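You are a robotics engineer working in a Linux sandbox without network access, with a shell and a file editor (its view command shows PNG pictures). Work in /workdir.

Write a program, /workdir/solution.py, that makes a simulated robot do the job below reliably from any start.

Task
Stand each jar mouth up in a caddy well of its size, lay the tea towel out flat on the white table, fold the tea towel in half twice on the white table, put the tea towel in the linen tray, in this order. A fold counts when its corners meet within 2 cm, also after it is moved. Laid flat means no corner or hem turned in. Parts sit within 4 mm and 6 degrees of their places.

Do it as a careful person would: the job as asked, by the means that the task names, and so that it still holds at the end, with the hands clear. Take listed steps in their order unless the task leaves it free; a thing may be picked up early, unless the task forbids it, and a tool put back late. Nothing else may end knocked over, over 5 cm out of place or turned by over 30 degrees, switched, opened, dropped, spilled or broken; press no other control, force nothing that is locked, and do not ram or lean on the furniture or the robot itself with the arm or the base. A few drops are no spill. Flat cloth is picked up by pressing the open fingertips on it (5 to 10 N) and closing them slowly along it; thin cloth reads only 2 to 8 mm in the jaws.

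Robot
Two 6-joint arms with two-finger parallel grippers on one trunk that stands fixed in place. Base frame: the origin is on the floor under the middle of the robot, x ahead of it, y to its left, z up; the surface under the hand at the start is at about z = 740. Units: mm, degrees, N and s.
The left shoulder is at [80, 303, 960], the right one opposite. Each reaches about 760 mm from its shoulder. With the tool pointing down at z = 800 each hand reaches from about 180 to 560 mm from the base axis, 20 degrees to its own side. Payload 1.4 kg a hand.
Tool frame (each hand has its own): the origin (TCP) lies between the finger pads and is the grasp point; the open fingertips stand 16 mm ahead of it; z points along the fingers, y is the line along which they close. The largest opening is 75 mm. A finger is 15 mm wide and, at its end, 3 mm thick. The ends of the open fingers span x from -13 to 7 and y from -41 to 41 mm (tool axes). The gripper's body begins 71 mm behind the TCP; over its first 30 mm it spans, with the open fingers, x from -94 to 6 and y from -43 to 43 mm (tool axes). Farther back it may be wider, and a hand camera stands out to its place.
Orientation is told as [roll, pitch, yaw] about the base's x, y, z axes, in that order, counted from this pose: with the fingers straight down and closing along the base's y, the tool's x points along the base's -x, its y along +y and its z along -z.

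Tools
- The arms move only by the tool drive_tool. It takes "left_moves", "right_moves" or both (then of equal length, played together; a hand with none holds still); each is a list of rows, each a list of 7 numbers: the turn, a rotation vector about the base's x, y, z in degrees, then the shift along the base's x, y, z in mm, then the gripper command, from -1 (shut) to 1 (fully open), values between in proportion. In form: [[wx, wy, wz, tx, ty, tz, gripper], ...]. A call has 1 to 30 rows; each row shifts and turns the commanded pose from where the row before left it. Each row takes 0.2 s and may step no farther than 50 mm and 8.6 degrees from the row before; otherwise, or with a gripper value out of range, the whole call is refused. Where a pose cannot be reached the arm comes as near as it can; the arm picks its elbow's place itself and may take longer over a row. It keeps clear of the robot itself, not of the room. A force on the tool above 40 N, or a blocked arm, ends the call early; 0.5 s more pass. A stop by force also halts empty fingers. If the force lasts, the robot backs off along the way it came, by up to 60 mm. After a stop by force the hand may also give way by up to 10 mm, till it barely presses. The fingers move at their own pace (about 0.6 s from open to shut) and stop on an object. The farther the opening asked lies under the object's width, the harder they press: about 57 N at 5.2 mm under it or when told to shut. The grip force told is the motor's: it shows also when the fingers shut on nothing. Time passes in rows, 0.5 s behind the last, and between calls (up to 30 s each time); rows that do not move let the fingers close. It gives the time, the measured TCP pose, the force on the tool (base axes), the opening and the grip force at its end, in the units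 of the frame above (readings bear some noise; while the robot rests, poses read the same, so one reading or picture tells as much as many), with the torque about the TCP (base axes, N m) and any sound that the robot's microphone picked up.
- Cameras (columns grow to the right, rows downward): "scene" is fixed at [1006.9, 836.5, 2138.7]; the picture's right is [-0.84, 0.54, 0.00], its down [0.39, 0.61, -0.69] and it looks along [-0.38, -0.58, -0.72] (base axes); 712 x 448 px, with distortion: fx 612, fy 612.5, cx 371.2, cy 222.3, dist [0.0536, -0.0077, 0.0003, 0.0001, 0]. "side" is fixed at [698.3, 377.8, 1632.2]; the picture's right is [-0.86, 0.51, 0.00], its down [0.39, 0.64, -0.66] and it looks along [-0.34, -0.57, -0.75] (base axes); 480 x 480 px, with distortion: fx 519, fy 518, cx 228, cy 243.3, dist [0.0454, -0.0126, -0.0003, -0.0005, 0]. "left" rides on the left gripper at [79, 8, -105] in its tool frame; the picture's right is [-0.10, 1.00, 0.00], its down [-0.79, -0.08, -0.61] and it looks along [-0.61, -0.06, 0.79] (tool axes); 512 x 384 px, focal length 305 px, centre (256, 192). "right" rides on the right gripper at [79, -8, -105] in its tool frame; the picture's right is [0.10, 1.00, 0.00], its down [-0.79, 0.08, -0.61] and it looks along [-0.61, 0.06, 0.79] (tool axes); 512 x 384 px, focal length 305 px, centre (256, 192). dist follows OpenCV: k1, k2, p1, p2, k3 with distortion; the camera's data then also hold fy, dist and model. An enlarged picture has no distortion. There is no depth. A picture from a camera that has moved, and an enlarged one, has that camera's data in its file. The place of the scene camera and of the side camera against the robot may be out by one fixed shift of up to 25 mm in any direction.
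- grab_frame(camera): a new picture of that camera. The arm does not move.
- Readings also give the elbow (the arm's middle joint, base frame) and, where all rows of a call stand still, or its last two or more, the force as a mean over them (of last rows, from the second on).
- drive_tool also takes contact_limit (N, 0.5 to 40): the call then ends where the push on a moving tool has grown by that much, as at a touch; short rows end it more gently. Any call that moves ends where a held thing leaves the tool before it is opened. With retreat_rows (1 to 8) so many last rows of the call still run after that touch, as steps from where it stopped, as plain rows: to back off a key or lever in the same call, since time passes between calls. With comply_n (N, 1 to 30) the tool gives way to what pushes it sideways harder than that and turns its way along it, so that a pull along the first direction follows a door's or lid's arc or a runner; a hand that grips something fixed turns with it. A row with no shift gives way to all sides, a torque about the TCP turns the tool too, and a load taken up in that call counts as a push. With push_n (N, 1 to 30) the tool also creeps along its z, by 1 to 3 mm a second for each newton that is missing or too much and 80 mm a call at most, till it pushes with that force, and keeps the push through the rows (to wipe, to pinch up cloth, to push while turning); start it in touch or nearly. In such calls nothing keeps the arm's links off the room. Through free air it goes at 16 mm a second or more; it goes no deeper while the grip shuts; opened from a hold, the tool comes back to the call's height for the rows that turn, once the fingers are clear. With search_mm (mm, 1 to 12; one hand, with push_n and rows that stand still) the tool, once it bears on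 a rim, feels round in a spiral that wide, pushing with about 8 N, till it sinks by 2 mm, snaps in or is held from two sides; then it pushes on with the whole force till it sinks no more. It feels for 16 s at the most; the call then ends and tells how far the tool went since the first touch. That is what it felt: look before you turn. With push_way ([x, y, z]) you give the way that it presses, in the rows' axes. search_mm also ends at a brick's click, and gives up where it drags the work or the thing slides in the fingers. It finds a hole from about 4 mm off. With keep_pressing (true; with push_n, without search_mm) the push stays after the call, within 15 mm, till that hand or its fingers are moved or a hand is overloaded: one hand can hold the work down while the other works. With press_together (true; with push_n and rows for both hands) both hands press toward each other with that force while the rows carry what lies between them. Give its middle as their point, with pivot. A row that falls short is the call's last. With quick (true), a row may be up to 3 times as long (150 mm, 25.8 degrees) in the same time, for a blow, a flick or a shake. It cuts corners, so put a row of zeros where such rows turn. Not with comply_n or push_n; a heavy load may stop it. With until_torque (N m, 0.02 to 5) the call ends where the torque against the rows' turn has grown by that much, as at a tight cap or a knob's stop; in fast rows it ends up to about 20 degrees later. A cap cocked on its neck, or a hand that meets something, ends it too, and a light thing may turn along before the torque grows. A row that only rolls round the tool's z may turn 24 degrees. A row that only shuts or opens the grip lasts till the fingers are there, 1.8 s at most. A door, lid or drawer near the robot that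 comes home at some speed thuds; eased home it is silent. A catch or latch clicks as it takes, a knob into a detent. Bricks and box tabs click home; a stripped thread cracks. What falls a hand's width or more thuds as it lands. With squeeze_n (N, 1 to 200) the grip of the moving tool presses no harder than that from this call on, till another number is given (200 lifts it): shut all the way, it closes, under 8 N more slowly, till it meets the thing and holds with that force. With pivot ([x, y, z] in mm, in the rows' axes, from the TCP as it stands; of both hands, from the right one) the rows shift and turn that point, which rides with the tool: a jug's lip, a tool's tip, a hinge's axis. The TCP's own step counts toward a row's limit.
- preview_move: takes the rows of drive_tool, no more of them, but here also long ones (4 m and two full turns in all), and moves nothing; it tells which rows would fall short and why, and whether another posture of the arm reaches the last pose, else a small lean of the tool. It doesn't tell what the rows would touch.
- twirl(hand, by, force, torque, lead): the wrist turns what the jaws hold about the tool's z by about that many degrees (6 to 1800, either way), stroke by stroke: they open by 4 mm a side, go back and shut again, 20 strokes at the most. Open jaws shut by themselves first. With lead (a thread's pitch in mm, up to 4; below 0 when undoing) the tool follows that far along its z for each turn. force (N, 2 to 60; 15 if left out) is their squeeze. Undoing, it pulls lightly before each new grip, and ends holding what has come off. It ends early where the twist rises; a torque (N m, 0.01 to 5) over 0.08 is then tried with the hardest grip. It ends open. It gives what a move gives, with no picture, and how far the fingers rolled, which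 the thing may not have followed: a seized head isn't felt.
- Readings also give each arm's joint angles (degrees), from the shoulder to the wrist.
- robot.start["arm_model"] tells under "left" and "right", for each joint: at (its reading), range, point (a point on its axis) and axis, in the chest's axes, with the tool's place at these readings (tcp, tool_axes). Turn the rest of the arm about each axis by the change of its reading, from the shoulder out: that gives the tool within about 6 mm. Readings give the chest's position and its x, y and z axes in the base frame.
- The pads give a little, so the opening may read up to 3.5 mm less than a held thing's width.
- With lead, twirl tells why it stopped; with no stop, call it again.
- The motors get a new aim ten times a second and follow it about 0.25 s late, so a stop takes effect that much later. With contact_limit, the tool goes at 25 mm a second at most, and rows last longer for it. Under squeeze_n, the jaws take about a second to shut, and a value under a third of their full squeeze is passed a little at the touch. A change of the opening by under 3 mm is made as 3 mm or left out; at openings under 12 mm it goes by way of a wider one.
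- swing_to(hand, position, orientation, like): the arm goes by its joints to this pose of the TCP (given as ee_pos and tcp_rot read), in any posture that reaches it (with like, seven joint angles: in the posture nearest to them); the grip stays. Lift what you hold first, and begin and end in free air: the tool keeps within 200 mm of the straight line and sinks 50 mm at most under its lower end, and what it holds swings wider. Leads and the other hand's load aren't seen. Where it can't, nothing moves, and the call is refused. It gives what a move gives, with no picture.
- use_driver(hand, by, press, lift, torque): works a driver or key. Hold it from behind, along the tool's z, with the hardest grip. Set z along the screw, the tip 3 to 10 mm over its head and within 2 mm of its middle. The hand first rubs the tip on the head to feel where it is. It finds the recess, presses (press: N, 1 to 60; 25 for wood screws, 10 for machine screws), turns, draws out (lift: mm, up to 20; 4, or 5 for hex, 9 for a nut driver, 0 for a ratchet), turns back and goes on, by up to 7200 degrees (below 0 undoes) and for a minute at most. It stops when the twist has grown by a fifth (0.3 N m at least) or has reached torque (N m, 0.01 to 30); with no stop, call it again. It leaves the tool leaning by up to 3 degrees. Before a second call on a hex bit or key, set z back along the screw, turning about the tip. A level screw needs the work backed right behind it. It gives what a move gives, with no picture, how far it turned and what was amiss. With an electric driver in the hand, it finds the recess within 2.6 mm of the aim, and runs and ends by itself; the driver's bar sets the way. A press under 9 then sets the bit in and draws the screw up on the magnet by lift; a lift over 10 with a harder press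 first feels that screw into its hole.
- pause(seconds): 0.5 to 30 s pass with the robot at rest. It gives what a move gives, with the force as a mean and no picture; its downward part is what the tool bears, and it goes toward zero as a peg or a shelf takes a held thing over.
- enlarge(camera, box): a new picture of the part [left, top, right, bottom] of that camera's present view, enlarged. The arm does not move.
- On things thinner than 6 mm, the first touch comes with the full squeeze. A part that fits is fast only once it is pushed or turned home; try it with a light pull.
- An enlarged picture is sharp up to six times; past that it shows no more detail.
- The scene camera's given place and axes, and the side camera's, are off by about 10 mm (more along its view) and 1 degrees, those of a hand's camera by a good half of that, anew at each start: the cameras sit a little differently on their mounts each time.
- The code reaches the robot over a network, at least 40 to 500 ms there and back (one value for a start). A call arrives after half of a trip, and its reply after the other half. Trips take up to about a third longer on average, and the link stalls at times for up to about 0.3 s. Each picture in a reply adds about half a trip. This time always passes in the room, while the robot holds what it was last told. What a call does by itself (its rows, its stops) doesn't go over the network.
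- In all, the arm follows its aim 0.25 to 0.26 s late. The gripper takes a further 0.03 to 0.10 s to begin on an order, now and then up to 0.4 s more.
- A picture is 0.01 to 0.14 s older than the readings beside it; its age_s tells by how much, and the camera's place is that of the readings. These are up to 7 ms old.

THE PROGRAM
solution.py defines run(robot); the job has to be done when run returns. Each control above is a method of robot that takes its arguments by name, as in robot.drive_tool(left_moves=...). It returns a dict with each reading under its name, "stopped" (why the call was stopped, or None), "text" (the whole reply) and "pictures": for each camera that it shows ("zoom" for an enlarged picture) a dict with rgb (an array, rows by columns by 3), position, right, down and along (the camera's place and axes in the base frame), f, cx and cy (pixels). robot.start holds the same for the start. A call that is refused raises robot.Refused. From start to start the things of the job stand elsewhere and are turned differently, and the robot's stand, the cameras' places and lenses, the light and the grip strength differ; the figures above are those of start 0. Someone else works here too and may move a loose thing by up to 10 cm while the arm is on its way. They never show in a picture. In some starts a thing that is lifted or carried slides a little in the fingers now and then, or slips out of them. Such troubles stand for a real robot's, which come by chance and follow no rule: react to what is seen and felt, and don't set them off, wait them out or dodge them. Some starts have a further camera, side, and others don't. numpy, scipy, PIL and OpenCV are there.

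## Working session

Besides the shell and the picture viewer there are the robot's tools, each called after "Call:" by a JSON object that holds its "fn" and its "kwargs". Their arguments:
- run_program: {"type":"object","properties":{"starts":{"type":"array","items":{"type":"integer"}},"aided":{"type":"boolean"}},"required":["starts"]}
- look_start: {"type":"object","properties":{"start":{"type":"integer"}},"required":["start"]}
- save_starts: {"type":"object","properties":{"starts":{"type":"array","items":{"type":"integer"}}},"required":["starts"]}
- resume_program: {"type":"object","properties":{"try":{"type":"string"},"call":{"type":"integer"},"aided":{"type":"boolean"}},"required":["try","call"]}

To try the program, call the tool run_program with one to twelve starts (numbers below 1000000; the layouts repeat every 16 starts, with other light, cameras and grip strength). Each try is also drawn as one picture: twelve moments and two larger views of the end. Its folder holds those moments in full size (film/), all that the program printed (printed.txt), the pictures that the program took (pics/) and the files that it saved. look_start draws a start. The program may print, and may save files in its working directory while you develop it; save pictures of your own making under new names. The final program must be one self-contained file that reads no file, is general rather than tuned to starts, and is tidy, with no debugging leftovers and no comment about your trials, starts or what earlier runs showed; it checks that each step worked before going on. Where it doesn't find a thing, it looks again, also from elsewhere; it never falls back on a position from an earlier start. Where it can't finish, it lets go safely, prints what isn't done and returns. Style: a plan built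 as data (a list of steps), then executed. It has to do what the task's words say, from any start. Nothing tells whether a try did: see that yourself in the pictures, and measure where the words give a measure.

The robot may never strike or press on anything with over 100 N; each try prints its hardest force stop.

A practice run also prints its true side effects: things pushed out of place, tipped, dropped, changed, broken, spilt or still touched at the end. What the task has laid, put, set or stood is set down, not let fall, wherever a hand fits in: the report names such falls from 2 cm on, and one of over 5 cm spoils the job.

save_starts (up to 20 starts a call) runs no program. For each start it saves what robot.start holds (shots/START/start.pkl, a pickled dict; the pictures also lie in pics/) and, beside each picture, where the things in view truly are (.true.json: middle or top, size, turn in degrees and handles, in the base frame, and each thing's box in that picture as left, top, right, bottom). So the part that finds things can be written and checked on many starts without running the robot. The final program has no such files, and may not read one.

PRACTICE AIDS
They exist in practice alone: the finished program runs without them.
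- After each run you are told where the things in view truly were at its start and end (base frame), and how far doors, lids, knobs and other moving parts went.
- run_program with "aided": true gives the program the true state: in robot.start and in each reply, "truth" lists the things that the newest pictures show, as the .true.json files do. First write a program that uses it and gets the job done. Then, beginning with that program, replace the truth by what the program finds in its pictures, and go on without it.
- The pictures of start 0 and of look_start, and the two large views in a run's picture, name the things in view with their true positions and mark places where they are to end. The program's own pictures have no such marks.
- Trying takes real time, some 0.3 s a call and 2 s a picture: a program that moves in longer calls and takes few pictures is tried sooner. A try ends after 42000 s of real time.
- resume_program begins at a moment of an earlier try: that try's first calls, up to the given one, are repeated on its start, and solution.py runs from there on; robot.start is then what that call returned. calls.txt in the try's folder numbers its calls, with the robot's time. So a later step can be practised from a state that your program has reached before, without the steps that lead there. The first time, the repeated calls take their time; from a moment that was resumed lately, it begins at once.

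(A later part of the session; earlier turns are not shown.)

```bash
cd /workdir && cat src/30_view.py src/45_room.py src/50_station.py src/55_survey.py
```

```text
# ---------------------------------------------------------------------------------------- pictures

def picture_pose(picture):
    left, _, right = np.linalg.svd(np.array([picture[k] for k in ("right", "down", "along")]).T)
    return np.array(picture["position"], float), left @ right


def sample(image, pixels, outside=np.nan):
    """The image's values at pixel positions, which are given in an array of any shape."""
    shape = pixels.shape[:-1]
    grid = np.clip(pixels, -1e4, 1e4).astype(np.float32).reshape(-1, shape[-1], 2)
    values = cv2.remap(image, grid, None, cv2.INTER_LINEAR, borderValue=(outside,) * 4)
    return values.reshape(shape + image.shape[2:])


def blur(image, sigma):
    return cv2.GaussianBlur(image.astype(np.float32), (0, 0), sigma)


def disc(radius):
    size = 2 * max(int(round(radius)), 1) + 1
    return cv2.getStructuringElement(cv2.MORPH_ELLIPSE, (size, size))


class Camera:
    """A camera that is fixed in the room or, with `arm`, rides on a hand."""

    def __init__(self, name, picture, arm=None):
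        self.name, self.arm = name, arm
        self.given_pose = picture_pose(picture)
        self.focal, self.centre = picture["f"], np.array([picture["cx"], picture["cy"]])
        self.size = np.array(picture["rgb"].shape[1::-1])
        self.error = np.zeros(6)

    def pose(self, read=None, sense=None):
        if self.arm:
            joints = self.arm.joints if read is None else self.arm.to_true(read, sense)
            return self.arm.camera(joints)
        position, axes = self.given_pose
        return position + axes @ self.error[:3], axes @ from_rotvec(self.error[3:])

    def pixels(self, points, pose):
        """Where points show in the whole picture, from one camera pose or from many."""
        position, axes = pose
        local = (points - position[..., None, :]) @ axes
        return self.centre + self.focal * local[..., :2] / np.maximum(local[..., 2:], 1.0)

    def clear_of_fingers(self, points, pose, margin=15):
        """Which points a hand's camera shows past its own fingers."""
        column, row = np.moveaxis(self.pixels(points, pose), -1, 0)
        beside = abs(column - self.centre[0])
        lowest = 150 + np.where(beside < 55, 120, np.maximum(beside - 110, 0))
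        return (beside < self.centre[0] - margin) & (row > margin) & (row < lowest)


class View:
    """An undistorted picture with the pose of its camera and the places of the arms in it."""

    def __init__(self, camera, picture, arms):
        self.camera, self.rgb = camera, np.asarray(picture["rgb"], np.uint8)
        self.focal, self.centre = picture["f"], np.array([picture["cx"], picture["cy"]]) - 0.5
        self.size = np.array(self.rgb.shape[1::-1])
        self.filled = np.ones(self.rgb.shape[:2], np.uint8)
        if picture.get("dist") is not None:
            ideal = np.array([[self.focal, 0, self.centre[0]], [0, self.focal, self.centre[1]], UP])
            lens = ideal.copy()
            lens[1, 1] = picture["fy"]
            self.rgb, self.filled = (cv2.undistort(image, lens, np.array(picture["dist"], float), None, ideal)
                                     for image in (self.rgb, self.filled))
        self.postures = [(arm, arm.read, arm.sense, arm.width) for arm in arms]
        self.posture = ()
        if camera.arm:
            (position, axes), (place, mount) = picture_pose(picture), CAMERA_MOUNT[camera.name]
            tool = axes @ mount.T
            self.posture = (camera.arm.inverse(position - tool @ place, tool), camera.arm.sense)
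        self.refresh()

    def refresh(self):
        """Takes over the latest calibration."""
        self.position, self.axes = self.camera.pose(*self.posture)
        return self

    def depth(self, points):
        return (points - self.position) @ self.axes[:, 2]

    def scale(self, point):
        """Pixels to the mm at a point."""
        return self.focal / max(self.depth(point), 1.0)

    def project(self, points):
        local = (points - self.position) @ self.axes
        return self.centre + self.focal * local[..., :2] / np.maximum(local[..., 2:], 1e-2)

    def shows(self, point):
        return self.depth(point) > 40 and (abs(2 * self.project(point) - self.size) < self.size).all()

    def rays(self, pixels):
        return at_height((np.asarray(pixels, float) - self.centre) / self.focal, 1.0) @ self.axes.T

    def on_plane(self, pixels, z):
        rays = self.rays(pixels)
        return self.position + rays * (z - self.position[2]) / np.minimum(rays[..., 2:], -1e-3)

    def unhidden(self):
        """1 where the picture shows the room, 0 where the robot may be in the way."""
        rim = heading(np.arange(0, 2 * np.pi, np.pi / 4))[:, :2] @ self.axes[:, :2].T
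        slab = np.stack(np.meshgrid(np.linspace(-1, 1, 5), np.linspace(-1, 1, 15)), -1) * TRUNK_HALF
        mast = np.linspace(at_height(MAST_PLACE, TRUNK_TOP), at_height(MAST_PLACE, 1500.0), 8)
        bodies = [np.array([at_height(TRUNK_MIDDLE + slab, z) for z in (TRUNK_BOTTOM, TRUNK_TOP)]),
                  mast[:, None] + MAST_RADIUS * rim]
        for arm, read, sense, width in self.postures:
            centres, radii = arm.balls(arm.to_true(read, sense), width)
            parts = [range(7), range(5, 10), range(10, 17), range(15, 20), range(20, 24)]
            if arm is not self.camera.arm:
                parts += [range(20, 27), range(27, 30), (25, 26, 30, 31), range(31, 37), range(36, 41)]
                bodies.append(np.array([centres[-1], arm.base - 40 * UP])[:, None] + 46 * rim)
            bodies += [centres[part, None] + (radii[part, None, None] + 3) * rim for part in map(list, parts)]
        mask = cv2.erode(self.filled, disc(2))
        for body in bodies:
            body = body[self.depth(body) > 15]
            if len(body) > 2:
                cv2.fillConvexPoly(mask, cv2.convexHull(self.project(body).astype(np.int32)), 0)
        return mask.astype(np.float32)

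    def find_edges(self, image, points, normals, reach):
        """Looks across an outline for the steepest drop in brightness, going outward.

        The outline is level; `normals` point out of it. Returns the pixels found, the outline's
        normals in the picture and the strength of each edge (0 where there is none).
        """
        pixels = self.project(points)
        along = unit(self.project(points + 0.5 * np.cross(normals, UP)) - pixels)
        across = along[:, ::-1] * [-1, 1]
        across *= np.sign(((self.project(points + 0.5 * normals) - pixels) * across).sum(1))[:, None]
        offsets = np.arange(-np.ceil(reach) - 1, np.ceil(reach) + 1.1, 0.5)
        profile = sample(image, pixels[:, None] + offsets[:, None] * across[:, None])
        drop = np.nan_to_num(profile[:, :-2] - profile[:, 2:])
        best = drop[:, 1:-1].argmax(axis=1) + 1
        before, peak, after = (drop[np.arange(len(best)), best + i] for i in (-1, 0, 1))
        valid = ~np.isnan(profile).any(axis=1) & (peak >= np.maximum(before, after))
        shift = offsets[best + 1] + 0.25 * (before - after) / np.minimum(before - 2 * peak + after, -1e-6)
        return pixels + (shift * valid)[:, None] * across, across, peak * valid * (self.depth(points) > 40)


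# ---------------------------------------------------------------------------------------- the room

SAFE_RADIUS, SAFE_HEIGHT = 490.0, TABLE_Z + 105


class Room:
    """What is known to stand around the robot."""

    def __init__(self):
        self.table = self.tray = self.caddy = self.jars = None
        self.towel = np.zeros((0, 2))

    def move_caddy(self, place):
        self.caddy.place[:] = place
        for jar in self.jars:
            if jar.well is not None:
                jar.foot = well_foot(self.caddy, jar.well)

    def from_towel(self, points):
        """Level distance from points to the towel, as it was last seen."""
        return norm(points[..., None, :2] - self.towel).min(axis=-1, initial=1e3)

    def before_wall(self, points):
        """How far points lie short of the wall, which runs along the table's far edge."""
        away = self.table.axes[:, 1] * np.sign(self.table.axes[:, 1] @ self.table.middle)
        return TABLE_HALF[1] - (points - self.table.middle) @ away

    def free_space(self, points, ignore=()):
        """Distance from points to the nearest thing, the table's top aside."""
        height = points[..., 2]
        beside = abs(points[..., :2] - TRUNK_MIDDLE) - TRUNK_HALF
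        gaps = [outside_prism(outside_prism(beside[..., 0], beside[..., 1]),
                              np.maximum(height - TRUNK_TOP, TRUNK_BOTTOM - height)),
                norm(points[..., :2] - MAST_PLACE) - MAST_RADIUS - 30]
        if self.table:
            gaps.append(self.before_wall(points))
        for box in (self.caddy, self.tray):
            if box and box not in ignore:
                gaps.append(outside_prism(box.outside(points), height - box.top))
        if self.jars is None:
            gaps.append(height - SAFE_HEIGHT)
        for jar in self.jars or ():
            if jar not in ignore:
                gaps.append(jar.distance(points))
        return np.min(gaps, axis=0)

    def clearance(self, arm, joints, opening=FULL_OPENING, ignore=(), lift=0.0):
        """Distance from an arm to the nearest thing.

        The fingertips may touch the table, and count as higher by `lift` against all else.
        """
        centres, radii = arm.balls(joints, opening)
        over_table = centres[..., 2] - TABLE_Z + np.where(radii < 6, 25, 0)
        gaps = np.minimum(self.free_space(centres + np.outer(radii < 9, lift * UP), ignore), over_table)
        if not self.table:
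            gaps = np.minimum(gaps, SAFE_RADIUS - norm((centres - arm.base)[..., :2]))
        return np.minimum((gaps - radii).min(axis=-1), arm.own_gap(centres, radii))


def gap_between(arm, joints, other, other_joints, openings=(FULL_OPENING, FULL_OPENING)):
    """Distance between the two arms."""
    (mine, my_radii), (theirs, their_radii) = arm.balls(joints, openings[0]), other.balls(other_joints, openings[1])
    squares = ((mine ** 2).sum(-1)[..., :, None] + (theirs ** 2).sum(-1)[..., None, :]
               - 2 * mine @ np.swapaxes(theirs, -1, -2))
    return (np.sqrt(np.maximum(squares, 0)) - my_radii[:, None] - their_radii).min(axis=(-1, -2))


# -------------------------------------------------------------------------- getting about, looking

FOLDED = np.array([0, -35, 115, 75, 0, 0]) * DEG


class Station:
    """The robot at its table: safe travel, pictures and the calibration."""

    def __init__(self, robot):
        self.rig, self.room = Rig(robot), Room()
        self.arms = self.rig.arms
        hands = {arm.name: arm for arm in self.arms}
        self.cameras = {name: Camera(name, picture, hands.get(name))
                        for name, picture in robot.start["pictures"].items()}
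        self.fixed = [camera for camera in self.cameras.values() if not camera.arm]
        self.calibration = Calibration(self.arms, self.cameras.values())
        self.random = np.random.default_rng(0)

    def clearance(self, arm, joints, opening=FULL_OPENING, ignore=()):
        """Distance from an arm to the room and to the other arm as it stands."""
        other = self.rig.other(arm)
        return np.minimum(self.room.clearance(arm, joints, opening, ignore),
                          gap_between(arm, joints, other, other.joints, (opening, other.width)) - 5)

    def route(self, arm, goal, ignore=()):
        """A joint path to the goal that keeps clear, by way of raised postures if need be."""
        start, opening = arm.joints, max(arm.opening, arm.width)
        ends = self.clearance(arm, np.array([start, goal]), opening, ignore)

        def detours(q):
            position, tool = arm.forward(q)
            poses = [position + 50 * UP, position + 110 * UP, position - 70 * tool[:, 2] + 40 * UP]
            postures = [q] + [arm.inverse(p, tool) for p in poses]
            postures += [q - np.array([0, lift, 0, 0, 0, 0]) * DEG for lift in (15, 30)]
            postures.append(np.concatenate([q[:1], FOLDED[1:]]))
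            return [p for p in postures if p is q or arm.slack(p) > 0]

        def length(vias):
            return abs(np.diff([start, *vias, goal], axis=0)).max(axis=1).sum()

        for vias in sorted(itertools.product(detours(start), detours(goal)), key=length):
            legs = zip((start, *vias), (*vias, goal))
            path = np.vstack([np.linspace(a, b, int(abs(b - a).max() / (2.5 * DEG)) + 2) for a, b in legs])
            way = np.concatenate([[0], np.cumsum(norm(np.diff(arm.forward(path)[0], axis=0)))])
            needed = np.minimum(22, np.minimum(ends[0] + 0.1 * way, ends[1] + 0.1 * (way[-1] - way)) - 3)
            if (self.clearance(arm, path, opening, ignore) > needed).all():
                return path
        raise Trouble(f"the {arm.name} arm has no clear way")

    def travel(self, arm, goal, ignore=(), speed=1.0, rest=1):
        if abs(goal - arm.joints).max() > 1.5 * DEG:
            self.rig.follow({arm: self.route(arm, goal, ignore)}, speed, rest=rest)

    def visit(self, arm, postures):
        """Travels to the first of some postures to which there is a clear way; returns its number."""
        for number, posture in enumerate(postures[:6]):
            try:
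                path = self.route(arm, posture)
            except Trouble:
                continue
            if abs(posture - arm.joints).max() > 1.5 * DEG:
                self.rig.follow({arm: path}, rest=2)
            return number
        raise Trouble(f"the {arm.name} arm has no clear way")

    def park(self, *arms, showing=np.zeros((0, 3))):
        """Folds arms away, each where it hides least of some points from the fixed cameras."""
        for arm in arms or self.arms:
            postures = FOLDED + np.outer([55, 90, 125, 20], [arm.side * DEG, 0, 0, 0, 0, 0])
            centres, radii = arm.balls(postures, arm.width)
            cost = 0.03 * abs(postures - arm.joints).max(axis=1) + [0, 0.03, 0.06, 0.06]
            for camera in self.fixed if len(showing) else ():
                eye = camera.pose()[0]
                beside = norm(np.cross(centres[:, :, None] - eye, unit(showing - eye)))
                cost += (beside < radii[:, None] + 15).any(axis=1).mean(axis=1)
            self.visit(arm, postures[np.argsort(cost + 9 * (self.clearance(arm, postures) < 25))])

    def let_go(self, *arms):
        """Opens hands and lifts those that are low off whatever is under them."""
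        for arm in arms or self.arms:
            if arm.opening < FULL_OPENING:
                self.rig.set_jaws({arm: min(max(arm.width + 18, 45), FULL_OPENING)})
            position, tool = arm.pose
            path = arm.inverse(np.linspace(position, at_height(position, SAFE_HEIGHT + 45), 12), tool)
            path = path[np.minimum.accumulate(arm.slack(path)) > min(arm.slack(arm.joints), 0) - 2 * DEG]
            if position[2] < SAFE_HEIGHT + 35:
                self.rig.follow({arm: path}, speed=0.4)
            arm.opening = FULL_OPENING

    def look(self, camera, around=None):
        """A new view; with points `around`, enlarged to what holds them, or None if they are out of sight."""
        if around is not None:
            pixels = camera.pixels(around, camera.pose())
            low, high = (np.clip(edge, 0, camera.size).astype(int) for edge in (pixels.min(0), pixels.max(0)))
            if (high - low).min() < 12:
                return None
            if (camera.size / (high - low)).min() > 1.3:
                reply = self.rig.call("enlarge", camera=camera.name, box=[*low.tolist(), *high.tolist()])
                return View(camera, reply["pictures"]["zoom"], self.arms)
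        return View(camera, self.rig.call("grab_frame", camera=camera.name)["pictures"][camera.name], self.arms)

    def watch(self, around):
        """Views of some points from the fixed cameras."""
        return [view for view in (self.look(camera, around) for camera in self.fixed) if view]

    def viewpoints(self, arm, points, weights=1.0, margin=15):
        """Clear postures that show much of some points, and how steeply they show each (0: not at all)."""
        camera = self.cameras[arm.name]
        joints = self.random.uniform([-1.1, -0.9, 0.7, 0, -0.6, -1.75], [1.1, 1.2, 2.6, 1.45, 0.6, 1.75], (12000, 6))
        joints[:, 0] += bearing(points.mean(axis=0) - arm.base)
        joints = joints[arm.slack(joints) > 0]
        eyes, axes = arm.camera(joints)
        seen = camera.clear_of_fingers(points, (eyes, axes), margin)
        best = np.argsort(-(seen * weights).sum(axis=1), kind="stable")[:500]
        best = best[self.clearance(arm, joints[best]) > 28]
        sight = unit(eyes[best, None] - points)
        steepness = seen[best] * sight[..., 2]
        for z in (TRUNK_BOTTOM, TRUNK_TOP):
            crossing = points + sight * (z - points[:, 2:]) / np.maximum(sight[..., 2:], 1e-3)
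            steepness *= (abs(crossing[..., :2] - TRUNK_MIDDLE) > TRUNK_HALF).any(axis=-1) | (eyes[best, 2:] < z)
        return joints[best], steepness

    def overlook(self, arms, points, enlarged=False):
        """Views, one for each arm listed, that together show as much of some points as can be."""
        views, times_seen = [], np.zeros(len(points))
        for arm in arms:
            weights = 1 / (1 + 3 * times_seen) ** 2
            joints, steepness = self.viewpoints(arm, points, weights)
            if not steepness.any():
                continue
            gain = np.sqrt(steepness) @ weights * (1 - 0.03 * abs(joints - arm.joints).max(axis=1))
            order = np.argsort(-gain)
            times_seen += steepness[order[self.visit(arm, joints[order])]]
            views.append(self.look(self.cameras[arm.name], surroundings(points, 30) if enlarged else None))
        return [view for view in views if view]


def surroundings(points, margin, rise=0.0):
    """The corners of boxes around points, for choosing what to enlarge."""
    steps = np.array(list(itertools.product((-margin, margin), (-margin, margin), (0, rise))))
    return (np.reshape(points, (-1, 1, 3)) + steps).reshape(-1, 3)


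# ------------------------------------------------------------------------- getting to know the room

def sight_caddy(station, view):
    """Registers the caddy in a view whose pose may still be far out; tells whether it was seen."""
    room, calibration = station.room, station.calibration
    found = view and find_caddy(view)
    if found:
        room.caddy = room.caddy or calibration.add_landmark(Landmark.caddy(found[0]))
        align_to_wells(view, room.caddy, found[1])
    if not (found and calibration.register(view, [room.caddy], reach_mm=7)):
        return False
    calibration.solve()
    return True


def search_caddy(station):
    """Sweeps the hands' cameras over the table till one shows the caddy."""
    for pitch, swivel, arm in itertools.product((75, 55), (0, -35, 35, -70, 70), station.arms):
        posture = np.array([swivel * arm.side, -35, 118, pitch, 0, 0]) * DEG
        if station.clearance(arm, posture) > 25:
            station.travel(arm, posture)
            if sight_caddy(station, station.look(station.cameras[arm.name])):
                return arm
    raise Trouble("the caddy is not in sight")


def calibrate_arm(station, arm, wanted=4):
    """Shows the caddy to a hand's camera from the postures that tell most about the arm."""
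    camera, calibration, views, seen, failed = station.cameras[arm.name], station.calibration, [], 0, []

    def worth(joints):
        return (calibration.worth(camera, joints, caddy) - 0.4 * abs(joints - arm.joints).max()
                - sum(4 * np.exp(-norm(arm.camera(joints)[0] - eye) / 100) for eye in failed))

    for _ in range(3 * wanted):
        caddy = station.room.caddy
        wells = caddy.to_room(np.array([[x, y, CADDY_TOP] for x in range(-135, 136, 45) for y in (-25, 25)]))
        postures, steepness = station.viewpoints(arm, wells, margin=15 if seen else 35)
        lowest = steepness.min(axis=1)
        if not lowest.any():
            continue
        station.visit(arm, sorted(postures[lowest > min(0.45, 0.75 * lowest.max())][:60], key=worth, reverse=True))
        views.append(station.look(camera))
        view = views[-1]
        if view.scale(caddy.middle) < 0.62:
            view = station.look(camera, surroundings(caddy.corners, 25 if seen > 1 else 70))
        if not sight_caddy(station, view):
            failed.append(views[-1].position)
        elif (seen := seen + 1) == wanted:
            break
    if seen < 2:
        raise Trouble(f"the {arm.name} camera did not make out the caddy")
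    return views


def calibrate_on_caddy(station):
    """Calibrates all cameras and both arms; fixed cameras that miss the caddy are given up."""
    first, views = search_caddy(station), []
    for arm in (first, station.rig.other(first)):
        station.park(station.rig.other(arm))
        views += calibrate_arm(station, arm)
        around = at_height(arm.base, TABLE_Z) + square_steps(600, 100)
        views += station.overlook([arm] * 2, around[(around[:, 0] > 0) & (norm(around - arm.base) < 700)])
    corners = station.room.caddy.corners
    station.park(showing=corners)
    for camera in list(station.fixed):
        sight_caddy(station, station.look(camera, surroundings(corners, 130)))
        if not sight_caddy(station, station.look(camera, surroundings(corners, 30))):
            station.fixed.remove(camera)
    return views + [station.look(camera) for camera in station.fixed]


def table_points(table, step=90):
    points = table.to_room(at_height(square_steps(TABLE_HALF[0], step), TABLE_Z))
    return points[table.outside(points) < 0]


def calibrate_on_table(station, views):
    """Finds the table and refines the calibration on its edges and on the fingertips."""
    room, calibration = station.room, station.calibration
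    clarity, place = find_table([view.refresh() for view in views], room.caddy)
    if clarity < 0.35:
        raise Trouble("the white table is not in sight")
    room.table = calibration.add_landmark(Landmark.table(place))
    views = views + station.overlook(station.arms * 2, table_points(room.table))
    for arm in station.arms:
        camera = station.cameras[arm.name]
        tips = find_fingertips(camera, [view for view in views if view.camera is camera])
        if tips is not None:
            calibration.fingertips[camera] = tips
    earlier = len(calibration.sightings)
    for reach in (22, 8):
        del calibration.sightings[earlier:]
        for view in views:
            calibration.register(view.refresh(), [room.table, room.caddy], reach)
        calibration.solve()
    if calibration.misses.std() > 1.6:
        raise Trouble("the pictures do not agree with each other")
    return [view.refresh() for view in views]


def locate_tray(station, views):
    room = station.room
    clarity, place = find_tray(views, room.table, room.caddy)
    if clarity < 0.3:
        raise Trouble("the linen tray is not in sight")
    room.tray = Landmark.tray(place)


def locate_jars(station, views):
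    """Finds the jars that stand on the table; those in wells stay as they are known."""
    room, found = station.room, []
    for kind in JAR_KINDS:
        for foot in jar_candidates(views, room.table, kind):
            found.append((*fit_jar([view for view in views if view.shows(foot + 50 * UP)], kind, foot, 5, 1.0), kind))
    room.jars = [jar for jar in room.jars or () if jar.well is not None]
    for foot, contrast, kind in sorted(found, key=lambda candidate: -candidate[1]):
        jar = Jar(kind, foot)
        wells = sum(fits(jar, well) for well in range(len(WELL_PLACES)))
        if (contrast > 0.055 and room.free_space(foot) > kind.radius - 5
                and sum(other.kind is kind for other in room.jars) < wells):
            room.jars.append(jar)


def locate_caddy(station, arms, views=()):
    """Finds the caddy again near where it was, with the fixed cameras and those of some arms."""
    caddy = station.room.caddy
    around = surroundings(caddy.corners, 90)
    views = [*views, *station.watch(around), *station.overlook(arms, around)]
    clarity, place = find_moved_caddy(views, caddy)
    if clarity > 0.18:
        station.room.move_caddy(place)


def look_for_jars(station):
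    """Looks for the loose jars around where they were, then all over the table."""
    room = station.room
    near = np.array([jar.foot + step for jar in room.jars if jar.well is None for step in square_steps(100, 100)])
    views = []
    for points in [near] * bool(len(near)) + [table_points(room.table)] * 2:
        views += station.overlook(station.arms * 2, points)
        locate_jars(station, views)
        if len(room.jars) == len(WELL_PLACES):
            return


def survey(station):
    views = calibrate_on_table(station, calibrate_on_caddy(station))
    locate_tray(station, views)
    locate_jars(station, views)
    if len(station.room.jars) < len(WELL_PLACES):
        look_for_jars(station)
```

```bash
cd /workdir && cat src/70_towel_see.py src/72_towel_haul.py src/74_towel_steps.py
```

```text
# -------------------------------------------------------------------------------- seeing the towel

TOWEL_LENGTH, TOWEL_WIDTH, CLOTH_Z = 380.0, 300.0, TABLE_Z + 2
TOWEL_AREA = TOWEL_LENGTH * TOWEL_WIDTH
OUTLINE_STEP = 4.0


def left_of(way):
    return np.cross(UP, way)


def blue_cells(grid, view, shown):
    """Those of the cells shown that are clearly bluer than the white table, with the stripes between them."""
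    shade = np.log(grid.map(view, blur(view.rgb, 0.8), CLOTH_Z) + 12)
    tint = shade[..., 2] - shade[..., 0]
    tint -= np.clip(np.percentile(np.append(tint[shown], 0), 25), -0.25, 0.08)
    level = np.clip(0.45 * np.median(np.append(tint[shown & (tint > 0.2)], 1)), 0.14, 0.22)
    blue = cv2.morphologyEx(np.uint8(shown & (tint > level)), cv2.MORPH_OPEN, disc(1))
    return cv2.morphologyEx(blue, cv2.MORPH_CLOSE, disc(7))


def shaded_cells(grid, eye, box, top):
    """The cells of the table that a box covers or hides from an eye."""
    corners = at_height(box.corners, top)
    shadow = eye + (corners - eye) * (eye[2] - TABLE_Z) / max(eye[2] - top, 20)
    hull = cv2.convexHull(grid.to_cells(np.vstack([corners, shadow])).astype(np.int32))
    return cv2.fillConvexPoly(np.zeros(grid.points.shape[:2], np.uint8), hull, 1) > 0


def thread_directions(colours):
    """The direction of the towel's check in each cell, as a complex number of four times its angle."""
    down, right = np.gradient(blur(np.log(colours[..., 0] + 20), 1.0))
    slope = right + 1j * down
    return slope ** 4 / (abs(slope) ** 3 + 1e-9)


class Towel:
    """The towel's outline on the table, anticlockwise: where some view shows it and none shows bare table."""

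    def __init__(self, room, views, in_tray=False):
        self.views, self.grid = views, Grid(room.table.middle, 560, 2)
        grid, on_table = self.grid, room.table.outside(self.grid.points) < 10
        cloth, bare = np.zeros((2, *grid.points.shape[:2]), np.uint8)
        for view in views:
            shown = grid.shown(view, CLOTH_Z) & ~shaded_cells(grid, view.position, room.caddy, SAFE_HEIGHT)
            shown &= in_tray | ~shaded_cells(grid, view.position, room.tray, TRAY_TOP)
            blue = blue_cells(grid, view, shown & on_table)
            cloth |= blue
            bare |= cv2.erode(np.uint8(shown), disc(3)) & (1 - blue)
        mask = cloth & (1 - bare)
        self.mask = cv2.morphologyEx(cv2.morphologyEx(mask, cv2.MORPH_OPEN, disc(1)), cv2.MORPH_CLOSE, disc(7))
        contours, _ = cv2.findContours(self.mask, cv2.RETR_EXTERNAL, cv2.CHAIN_APPROX_NONE)
        contour = max(contours, key=cv2.contourArea, default=np.zeros((1, 1, 2), np.int32))[::-1]
        self.area = cv2.contourArea(contour) * grid.cell ** 2
        self.mask = cv2.fillPoly(0 * self.mask, [contour], 1)
        self.share_seen = cv2.dilate(bare, disc(5))[contour[:, 0, 1], contour[:, 0, 0]].mean()
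        ring = at_height(grid.to_room(np.vstack([contour[:, 0], contour[0]])), TABLE_Z)
        way = np.concatenate([[0], np.cumsum(norm(np.diff(ring, axis=0)))])
        self.outline = resample(ring, way, np.arange(0, way[-1] + 1e-6, OUTLINE_STEP))
        self.points = at_height(grid.points[self.mask > 0], TABLE_Z)
        self.middle = self.points.mean(axis=0)

    def depth(self, points):
        """How far points lie inside the outline."""
        inside = cv2.distanceTransform(self.mask, cv2.DIST_L2, 5)
        return self.grid.cell * sample(inside, self.grid.to_cells(points), 0)

    def tips(self):
        """The points of the outline that stand out most, the farthest first."""
        tips = []
        for point in self.outline[np.argsort(-norm(self.outline - self.middle))]:
            if all(norm(point - tip) > 110 for tip in tips):
                tips.append(point)
        return tips

    def hems(self):
        """The ends of the straight stretches of the outline that run along the check, the longest first."""
        count, spans = len(self.outline), np.arange(int(1.4 * TOWEL_LENGTH / OUTLINE_STEP))
        ahead = self.outline[(np.arange(count)[:, None] + spans) % count] - self.outline[:, None]
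        bulge = np.tril(abs(left_of(unit(ahead)) @ np.swapaxes(ahead, 1, 2))).max(axis=2)
        merit = (norm(ahead) - 3 * bulge) * (bulge < 3 + 0.04 * norm(ahead))
        threads, hems = self.grid.merge(self.views, CLOTH_Z, thread_directions)[self.mask > 0], []
        while merit.max() > 110:
            first, span = np.unravel_index(merit.argmax(), merit.shape)
            start, along, length = self.outline[first], unit(ahead[first, span]), norm(ahead[first, span])
            offset = (np.arange(count)[:, None] - first) % count
            merit[(offset < span - 3) | (offset + spans > count + 3)] = 0
            x, y = (self.points - start) @ along, (self.points - start) @ left_of(along)
            band = threads[(x > 0) & (x < length) & (y > bulge[first, span] + 5) & (y < 70)]
            alignment = (band.sum() * np.exp(-4j * bearing(along))).real / (abs(band).sum() + 1e-9)
            hems.append((start, start + length * along, alignment))
        return hems

    def corners(self):
        """The corners, anticlockwise, of the four-sided figure that fits the outline."""
        corners = at_height(cv2.boxPoints(cv2.minAreaRect(np.float32(self.outline[:, :2]))), TABLE_Z)
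        for _ in range(3):
            normals = left_of(unit(np.roll(corners, -1, axis=0) - corners))
            nearest = abs(self.outline @ normals.T - (corners * normals).sum(axis=1)).argmin(axis=1)
            if np.bincount(nearest, minlength=4).min() < 5:
                break
            lines = np.array([cv2.fitLine(np.float32(self.outline[nearest == side, :2]), cv2.DIST_HUBER, 0, 0.01, 0.01)
                              for side in range(4)])[..., 0]
            lines = np.cross(at_height(lines[:, 2:], 1.0), at_height(lines, 0.0))
            crossings = np.cross(np.roll(lines, 1, axis=0), lines)
            if abs(crossings[:, 2]).min() < 0.7:
                break
            corners = at_height(crossings / crossings[:, 2:], TABLE_Z)
        return corners


def see_towel(station, near=None, in_tray=False):
    """Looks for the towel around some points, and all over the table if it is not wholly there."""
    room, views = station.room, []
    for attempt in range(4):
        points = table_points(room.table, 45)
        if near is not None:
            points = points[norm(points[:, None, :2] - near[:, :2]).min(axis=1) < 70]
        views += station.overlook(station.arms, points)
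        if attempt == 1:
            station.park(showing=points)
        if attempt < 2:
            views += station.watch(surroundings(points, 40))
        towel = Towel(room, views, in_tray)
        near = towel.points[::60] if towel.area > 0.1 * TOWEL_AREA else None
        if near is not None and towel.share_seen > 0.98 - 0.15 * attempt:
            room.towel = near[:, :2]
            return towel
    raise Trouble("the tea towel is not in sight")


# ------------------------------------------------------------------------------- hauling the towel

PINCH_OPENING, PINCH_FORCE = 40.0, 4.0
HOVER, NEAR = 70.0, 14.0
HAND_ANGLES = [np.array([0, 180]) * DEG, np.arange(-75, 76, 15) * DEG,
               np.arange(-70, 91, 10) * DEG, np.arange(-60, 61, 15) * DEG]
SUBSTEPS, TOP = 6, 4


@dataclass
class Pull:
    """What one hand does with the towel.

    The open fingers come down around `spot` and close at the first point of the track; they let go
    at its last point and then move on by `sweep`. `closing` is the heading along which they should
    close, at each point of the track.
    """
    arm: Arm
    spot: np.ndarray
    track: np.ndarray
    sweep: np.ndarray
    closing: np.ndarray
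    strictness: float


def canted_attitude(yaw, lean, cant):
    return turn_about(2, yaw) @ turn_about(0, cant) @ attitude(0, lean)


def cheapest_sequence(costs, axes, weight):
    """The cheapest way through one grid of costs after the other; steps cost their square.

    It never moves along the first axis. Returns the cost and the values of the axes on the way.
    """
    totals = [costs[0]]
    for cost in costs[1:]:
        total = totals[-1]
        for index, axis in enumerate(axes[1:], 1):
            steps = weight * (axis[:, None] - axis) ** 2
            total = np.moveaxis((np.moveaxis(total, index, -1)[..., None] + steps).min(axis=-2), -1, index)
        totals.append(total + cost)
    grid = np.stack(np.meshgrid(*axes, indexing="ij"), axis=-1).reshape(-1, len(axes))
    way = [grid[totals[-1].argmin()]]
    for total in totals[-2::-1]:
        steps = np.where(grid[:, 0] == way[0][0], weight * norm(grid - way[0]) ** 2, np.inf)
        way.insert(0, grid[(total.ravel() + steps).argmin()])
    return totals[-1].min(), np.array(way)


class Haul:
    """One or two hands pinch the towel, take it along their tracks and let go of it."""

    def __init__(self, station, pulls):
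        self.station, self.rig, self.room = station, station.rig, station.room
        self.pulls, self.paths, costs = pulls, {}, {}
        for pull in pulls * len(pulls):
            costs[pull.arm], self.paths[pull.arm] = self.steer(pull)
            if costs[pull.arm] > 1e3 or len(self.paths) == len(pulls) and self.mutual_gap > 20:
                break
        self.cost = sum(costs.values()) + 1e3 * (self.mutual_gap < 8)

    @property
    def mutual_gap(self):
        if len(self.paths) < 2:
            return np.inf
        (arm, path), (other, other_path) = self.paths.items()
        return gap_between(arm, path, other, other_path, (PINCH_OPENING,) * 2).min()

    def steer(self, pull):
        """The cost and the joint path of the best attitudes of a hand along its track."""
        arm, other = pull.arm, self.rig.other(pull.arm)
        beyond = pull.track[-1] + pull.sweep
        tips = np.vstack([pull.spot + HOVER * UP, pull.spot, pull.track[1:], beyond, beyond + HOVER * UP])
        yaws = np.pad(pull.closing, (1, 2), mode="edge") + np.pi / 2
        flip, twist, lean, cant = np.meshgrid(*HAND_ANGLES, indexing="ij")
        costs = []
        for index, (tip, yaw) in enumerate(zip(tips, yaws)):
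            joints = arm.reach_tip(tip, canted_attitude(yaw + flip + twist, lean, cant))
            margin = 6 + 2 * arm.slack(joints) / DEG
            usable = (margin > 6) & ((index > 1) | (abs(cant) < DEG))
            gaps = self.room.clearance(arm, joints[usable], PINCH_OPENING) - 4
            margin[usable] = np.minimum(margin[usable], gaps)
            usable &= margin > 0
            if other in self.paths and usable.any():
                gaps = gap_between(arm, joints[usable], other, self.paths[other][index * SUBSTEPS], (PINCH_OPENING,) * 2)
                margin[usable] = np.minimum(margin[usable], np.maximum(gaps - 14, (gaps - 14) / 6))
            at_rest = index in (1, len(tips) - 3)
            posture = (pull.strictness * twist ** 2 + cant ** 2 + 0.3 * lean ** 2) * (3 if at_rest else 0.3)
            costs.append(np.where(usable, 3 * np.exp(-np.maximum(margin, -20) / 7) + posture, 1e4))
        cost, angles = cheapest_sequence(costs, HAND_ANGLES, 2.0)
        angles[:, 0] += yaws
        stations = np.arange(len(tips)) * SUBSTEPS
        tips, angles = (resample(values, stations, np.arange(stations[-1] + 1)) for values in (tips, angles))
        path = arm.reach_tip(tips, canted_attitude(angles[:, :2].sum(axis=1), angles[:, 2], angles[:, 3]))
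        is_sound = (arm.slack(path).min() > -2.5 * DEG and abs(np.diff(path, axis=0)).max() < 20 * DEG
                    and self.room.clearance(arm, path, PINCH_OPENING).min() > 2)
        return cost + 1e3 * (not is_sound), path

    def postures(self, index, rise=0.0):
        """The arms' postures at a point of their paths, raised by some height."""
        poses = {arm: arm.forward(path[index]) for arm, path in self.paths.items()}
        return {arm: arm.inverse(position + rise * UP, tool) for arm, (position, tool) in poses.items()}

    def check_hold(self):
        if min(arm.width for arm in self.paths) < 0.4:
            raise Trouble("the fingers do not hold the towel")

    def approach(self):
        station = self.station
        station.park(*[arm for arm in station.arms if arm not in self.paths] or [self.pulls[1].arm])
        for arm, path in self.paths.items():
            arm.opening = PINCH_OPENING
            station.travel(arm, path[0])

    def pinch(self):
        """Presses the open fingertips on the cloth and closes them; the inner ones stay where they are."""
        rig, near = self.rig, self.postures(SUBSTEPS, NEAR)
        rig.follow({arm: straight(arm, arm.joints, goal) for arm, goal in near.items()}, speed=0.4)
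        rig.settle(near, within=2.5, tries=3)
        rig.follow({arm: [goal] for arm, goal in self.postures(SUBSTEPS, -3).items()}, 0.15, PINCH_FORCE, rest=2)
        aims = {}
        for pull in self.pulls:
            arm, (position, tool) = pull.arm, pull.arm.pose
            step = arm.inverse(position + tool[:, 1] * (tool[:, 1] @ (pull.track[0] - pull.spot)), tool) - arm.joints
            aims[arm], arm.opening = arm.aim + np.outer([0.25, 0.5, 0.75, 1, 1], step), 0.0
        rig.send(aims, squeeze_n=100)
        self.check_hold()

    def carry(self):
        self.rig.follow({arm: path[SUBSTEPS + 2:-2 * SUBSTEPS] for arm, path in self.paths.items()}, speed=0.6, rest=2)
        self.check_hold()
        self.rig.settle(self.postures(-2 * SUBSTEPS - 1), within=3, tries=2)

    def release(self):
        self.rig.set_jaws(dict.fromkeys(self.paths, PINCH_OPENING))
        self.rig.follow({arm: path[-2 * SUBSTEPS:] for arm, path in self.paths.items()}, speed=0.4)

    def run(self):
        self.approach()
        self.pinch()
        self.carry()
        self.release()


def best_haul(station, options, enough=3):
    """The best of the first few options that the arms can carry out; each is a cost and its pulls."""
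    found = []
    for cost, pulls in options:
        haul = Haul(station, pulls)
        if haul.cost < 1e3:
            found.append((cost + haul.cost, haul))
        if len(found) == enough:
            break
    return min(found, key=lambda option: option[0], default=(0, None))[1]


# -------------------------------------------------------------- spreading, folding and putting away

SPOT_INSET, DRAG, SWEEP = PINCH_OPENING / 2 + 8, 45.0, 35.0


def reach_margin(room, arm, points):
    """Roughly how much room a hand has to spare when it works at some points."""
    radius = norm((points - arm.base)[..., :2])
    free = [room.free_space(at_height(points, z)) - needed for z, needed in ((TABLE_Z + 50, 25), (TRUNK_BOTTOM, 35))]
    return np.min([*free, (660 - radius) / 4, (radius - 190) / 2], axis=0)


def best_places(room, outline, reaches, count):
    """Poses (cost, middle, axes) for a shape on the table: clear of all else, and handy for the arms.

    The outline, and the points that each arm has to reach, are given in the shape's own axes.
    """
    middles = table_points(room.table, 20)
    middles = middles[(room.table.outside(middles) < -110) & (room.free_space(middles) > 80)]
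    axes = turn_about(2, np.arange(0, 360, 10) * DEG)

    def placed(points):
        return middles[:, None, None] + at_height(points, 0.0) @ np.swapaxes(axes, 1, 2)

    margins = [np.minimum(room.free_space(placed(outline)), -room.table.outside(placed(outline))).min(-1, keepdims=True) - 12]
    margins += [reach_margin(room, arm, placed(points)) for arm, points in reaches.items()]
    costs = np.exp(-np.clip(np.concatenate(margins, axis=-1), -200, None) / 15).sum(axis=-1)
    for _ in range(count if len(middles) else 0):
        spot, turn = np.unravel_index(costs.argmin(), costs.shape)
        yield 3 * costs[spot, turn], middles[spot], axes[turn]
        costs[np.outer(norm(middles - middles[spot]) < 50, axes[:, :, 0] @ axes[turn, :, 0] > 0.9)] = np.inf


def laying_track(start, end, way, hang):
    """Lifts cloth that hangs this far clear of the table, then trails it down along `way`."""
    top = end - (hang + DRAG) * way + (hang + 10) * UP
    rise = np.array([[0.03, 0.12], [0.3, 0.42], [0.65, 0.75], [1, 1]])
    descent = np.array([[hang, hang - 22], [0.68 * hang, 0.65 * hang], [0.35 * hang, 0.34 * hang], [25, 28], [0, 10]])
    return np.vstack([start, start + (top - start) * rise[:, [0, 0, 1]], end + descent @ [-way, UP]])


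def spreads(station, spots, gather, span, size, strictness):
    """Ways to pinch the towel at two spots, lift it and lay it down with the held line leading.

    The cloth lies to the left of the line from the first spot to the second, and keeps that side.
    It is expected to have this size, along the line and across it, with the hands `span` apart.
    """
    along, half, options = unit(spots[1] - spots[0]), np.array(size[::-1]) / 2, []
    hang, start_span = size[1] - SPOT_INSET - gather, norm(spots[1] - spots[0])
    outline = rectangle_outline(half + [DRAG / 2, 0], 0, 40, None, 0).points - [DRAG / 2, 0, 0]
    for arms in itertools.permutations(station.arms):
        reaches = {arm: np.array([[x, side * (half[1] - 25)] for x in (half[0], -half[0], 20 - half[0] - DRAG)])
                   for arm, side in zip(arms, (-1, 1))}
        pick = sum(3 * np.exp(-reach_margin(station.room, arm, spot) / 15) for arm, spot in zip(arms, spots))
        for cost, middle, axes in best_places(station.room, outline, reaches, 5):
            way, turn = axes[:, 0], wrap(bearing(axes[:, 1]) - bearing(along))
            track = laying_track(spots.mean(axis=0) + gather * left_of(along), middle + (hang - half[0]) * way, way, hang)
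            share = np.interp(np.arange(len(track)), [1, TOP], [0, 1])
            line = bearing(along) + turn * share
            apart = heading(line) * np.where(np.arange(len(track)) > TOP, span, start_span)[:, None] / 2
            crossed = (heading(line) @ unit(arms[0].base - arms[1].base)).max()
            options.append((pick + cost + abs(turn) + np.exp(5 * crossed), [
                Pull(arm, spot, track + side * apart, SWEEP * way + 4 * UP, line + np.pi / 2, strictness)
                for arm, spot, side in zip(arms, spots, (-1, 1))]))
    return sorted(options, key=lambda option: option[0])


def spot_near(towel, point):
    """The nearest place at which both open fingertips come down on the cloth."""
    inner = towel.points[towel.depth(towel.points) > PINCH_OPENING / 2 + 3]
    return inner[norm(inner - point).argmin()]


def hem_spreads(station, towel, start, end):
    along, length = unit(end - start), norm(end - start)
    spots = np.array([spot_near(towel, corner + SPOT_INSET * (left_of(along) + way * along))
                      for corner, way in ((start, 1), (end, -1))])
    size = (TOWEL_LENGTH, TOWEL_WIDTH) if length > TOWEL_WIDTH + 15 else (TOWEL_WIDTH, TOWEL_LENGTH)
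    return spreads(station, spots, PINCH_OPENING / 2, norm(spots[1] - spots[0]) + 8, size, 3.0)


def folding_track(start, end, height):
    arch = np.array([[0, 0], [0.07, 0.1], [0.28, 0.31], [0.5, 0.41], [0.73, 0.3], [0.92, 0.13], [1, 0]])
    rise = np.maximum(arch[:, 1] * norm(end - start), height * arch[:, 0])
    return start + np.outer(arch[:, 0], end - start) + np.outer(rise, UP)


def folds(station, corners, sides, hands):
    """Ways to fold one of some sides over onto the opposite one, with one hand or with two."""
    options = []
    for side in sides:
        first, second, third, fourth = np.roll(corners, -side, axis=0)
        along, length = unit(second - first), norm(second - first)
        shares = [0.5] if hands == 1 else [GRIP_INSET / length, 1 - GRIP_INSET / length]
        for arms in itertools.permutations(station.arms, hands):
            pulls, cost = [], 0
            for arm, share in zip(arms, shares):
                start, end = first + share * (second - first), fourth + share * (third - fourth)
                inset = HEM_INSET * unit(end - start)
                track = folding_track(start + inset, end - inset, 16)
                gather = PINCH_OPENING * along * np.sign(share - 0.5)
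                pulls.append(Pull(arm, track, np.full(len(track), bearing(along)), gather, 3.0))
                cost += 3 * np.exp(-reach_margin(station.room, arm, track[[0, -1]]) / 15).sum()
            options.append((cost, pulls))
    return sorted(options, key=lambda option: option[0])


def lies_flat(towel):
    """Whether the outline is the whole square, with no corner or hem turned in."""
    corners = towel.corners()
    sides = norm(np.roll(corners, -1, axis=0) - corners)
    square = np.linspace(corners, np.roll(corners, -1, axis=0), 30).reshape(-1, 1, 3)
    return (abs(sides - TOWEL_SIDE) < 13).all() and norm(square - towel.outline).min(axis=1).max() < 11


def next_spread(station, towel, held):
    """The haul that best opens the towel, by other points than those just held."""
    def is_new(*points):
        return any(norm(held - point).min(initial=1e3) > 75 for point in points)

    for start, end, alignment in towel.hems():
        if alignment > 0.4 and 190 < norm(end - start) < 1.08 * TOWEL_SIDE and is_new(start, end):
            if haul := best_haul(station, spreads(station, towel, (start, end)), 2):
                return haul
    for tip in towel.tips():
        if is_new(tip) and (haul := best_haul(station, trails(station, towel, tip), 2)):
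            return haul
    raise Trouble("the tea towel is out of reach")
```

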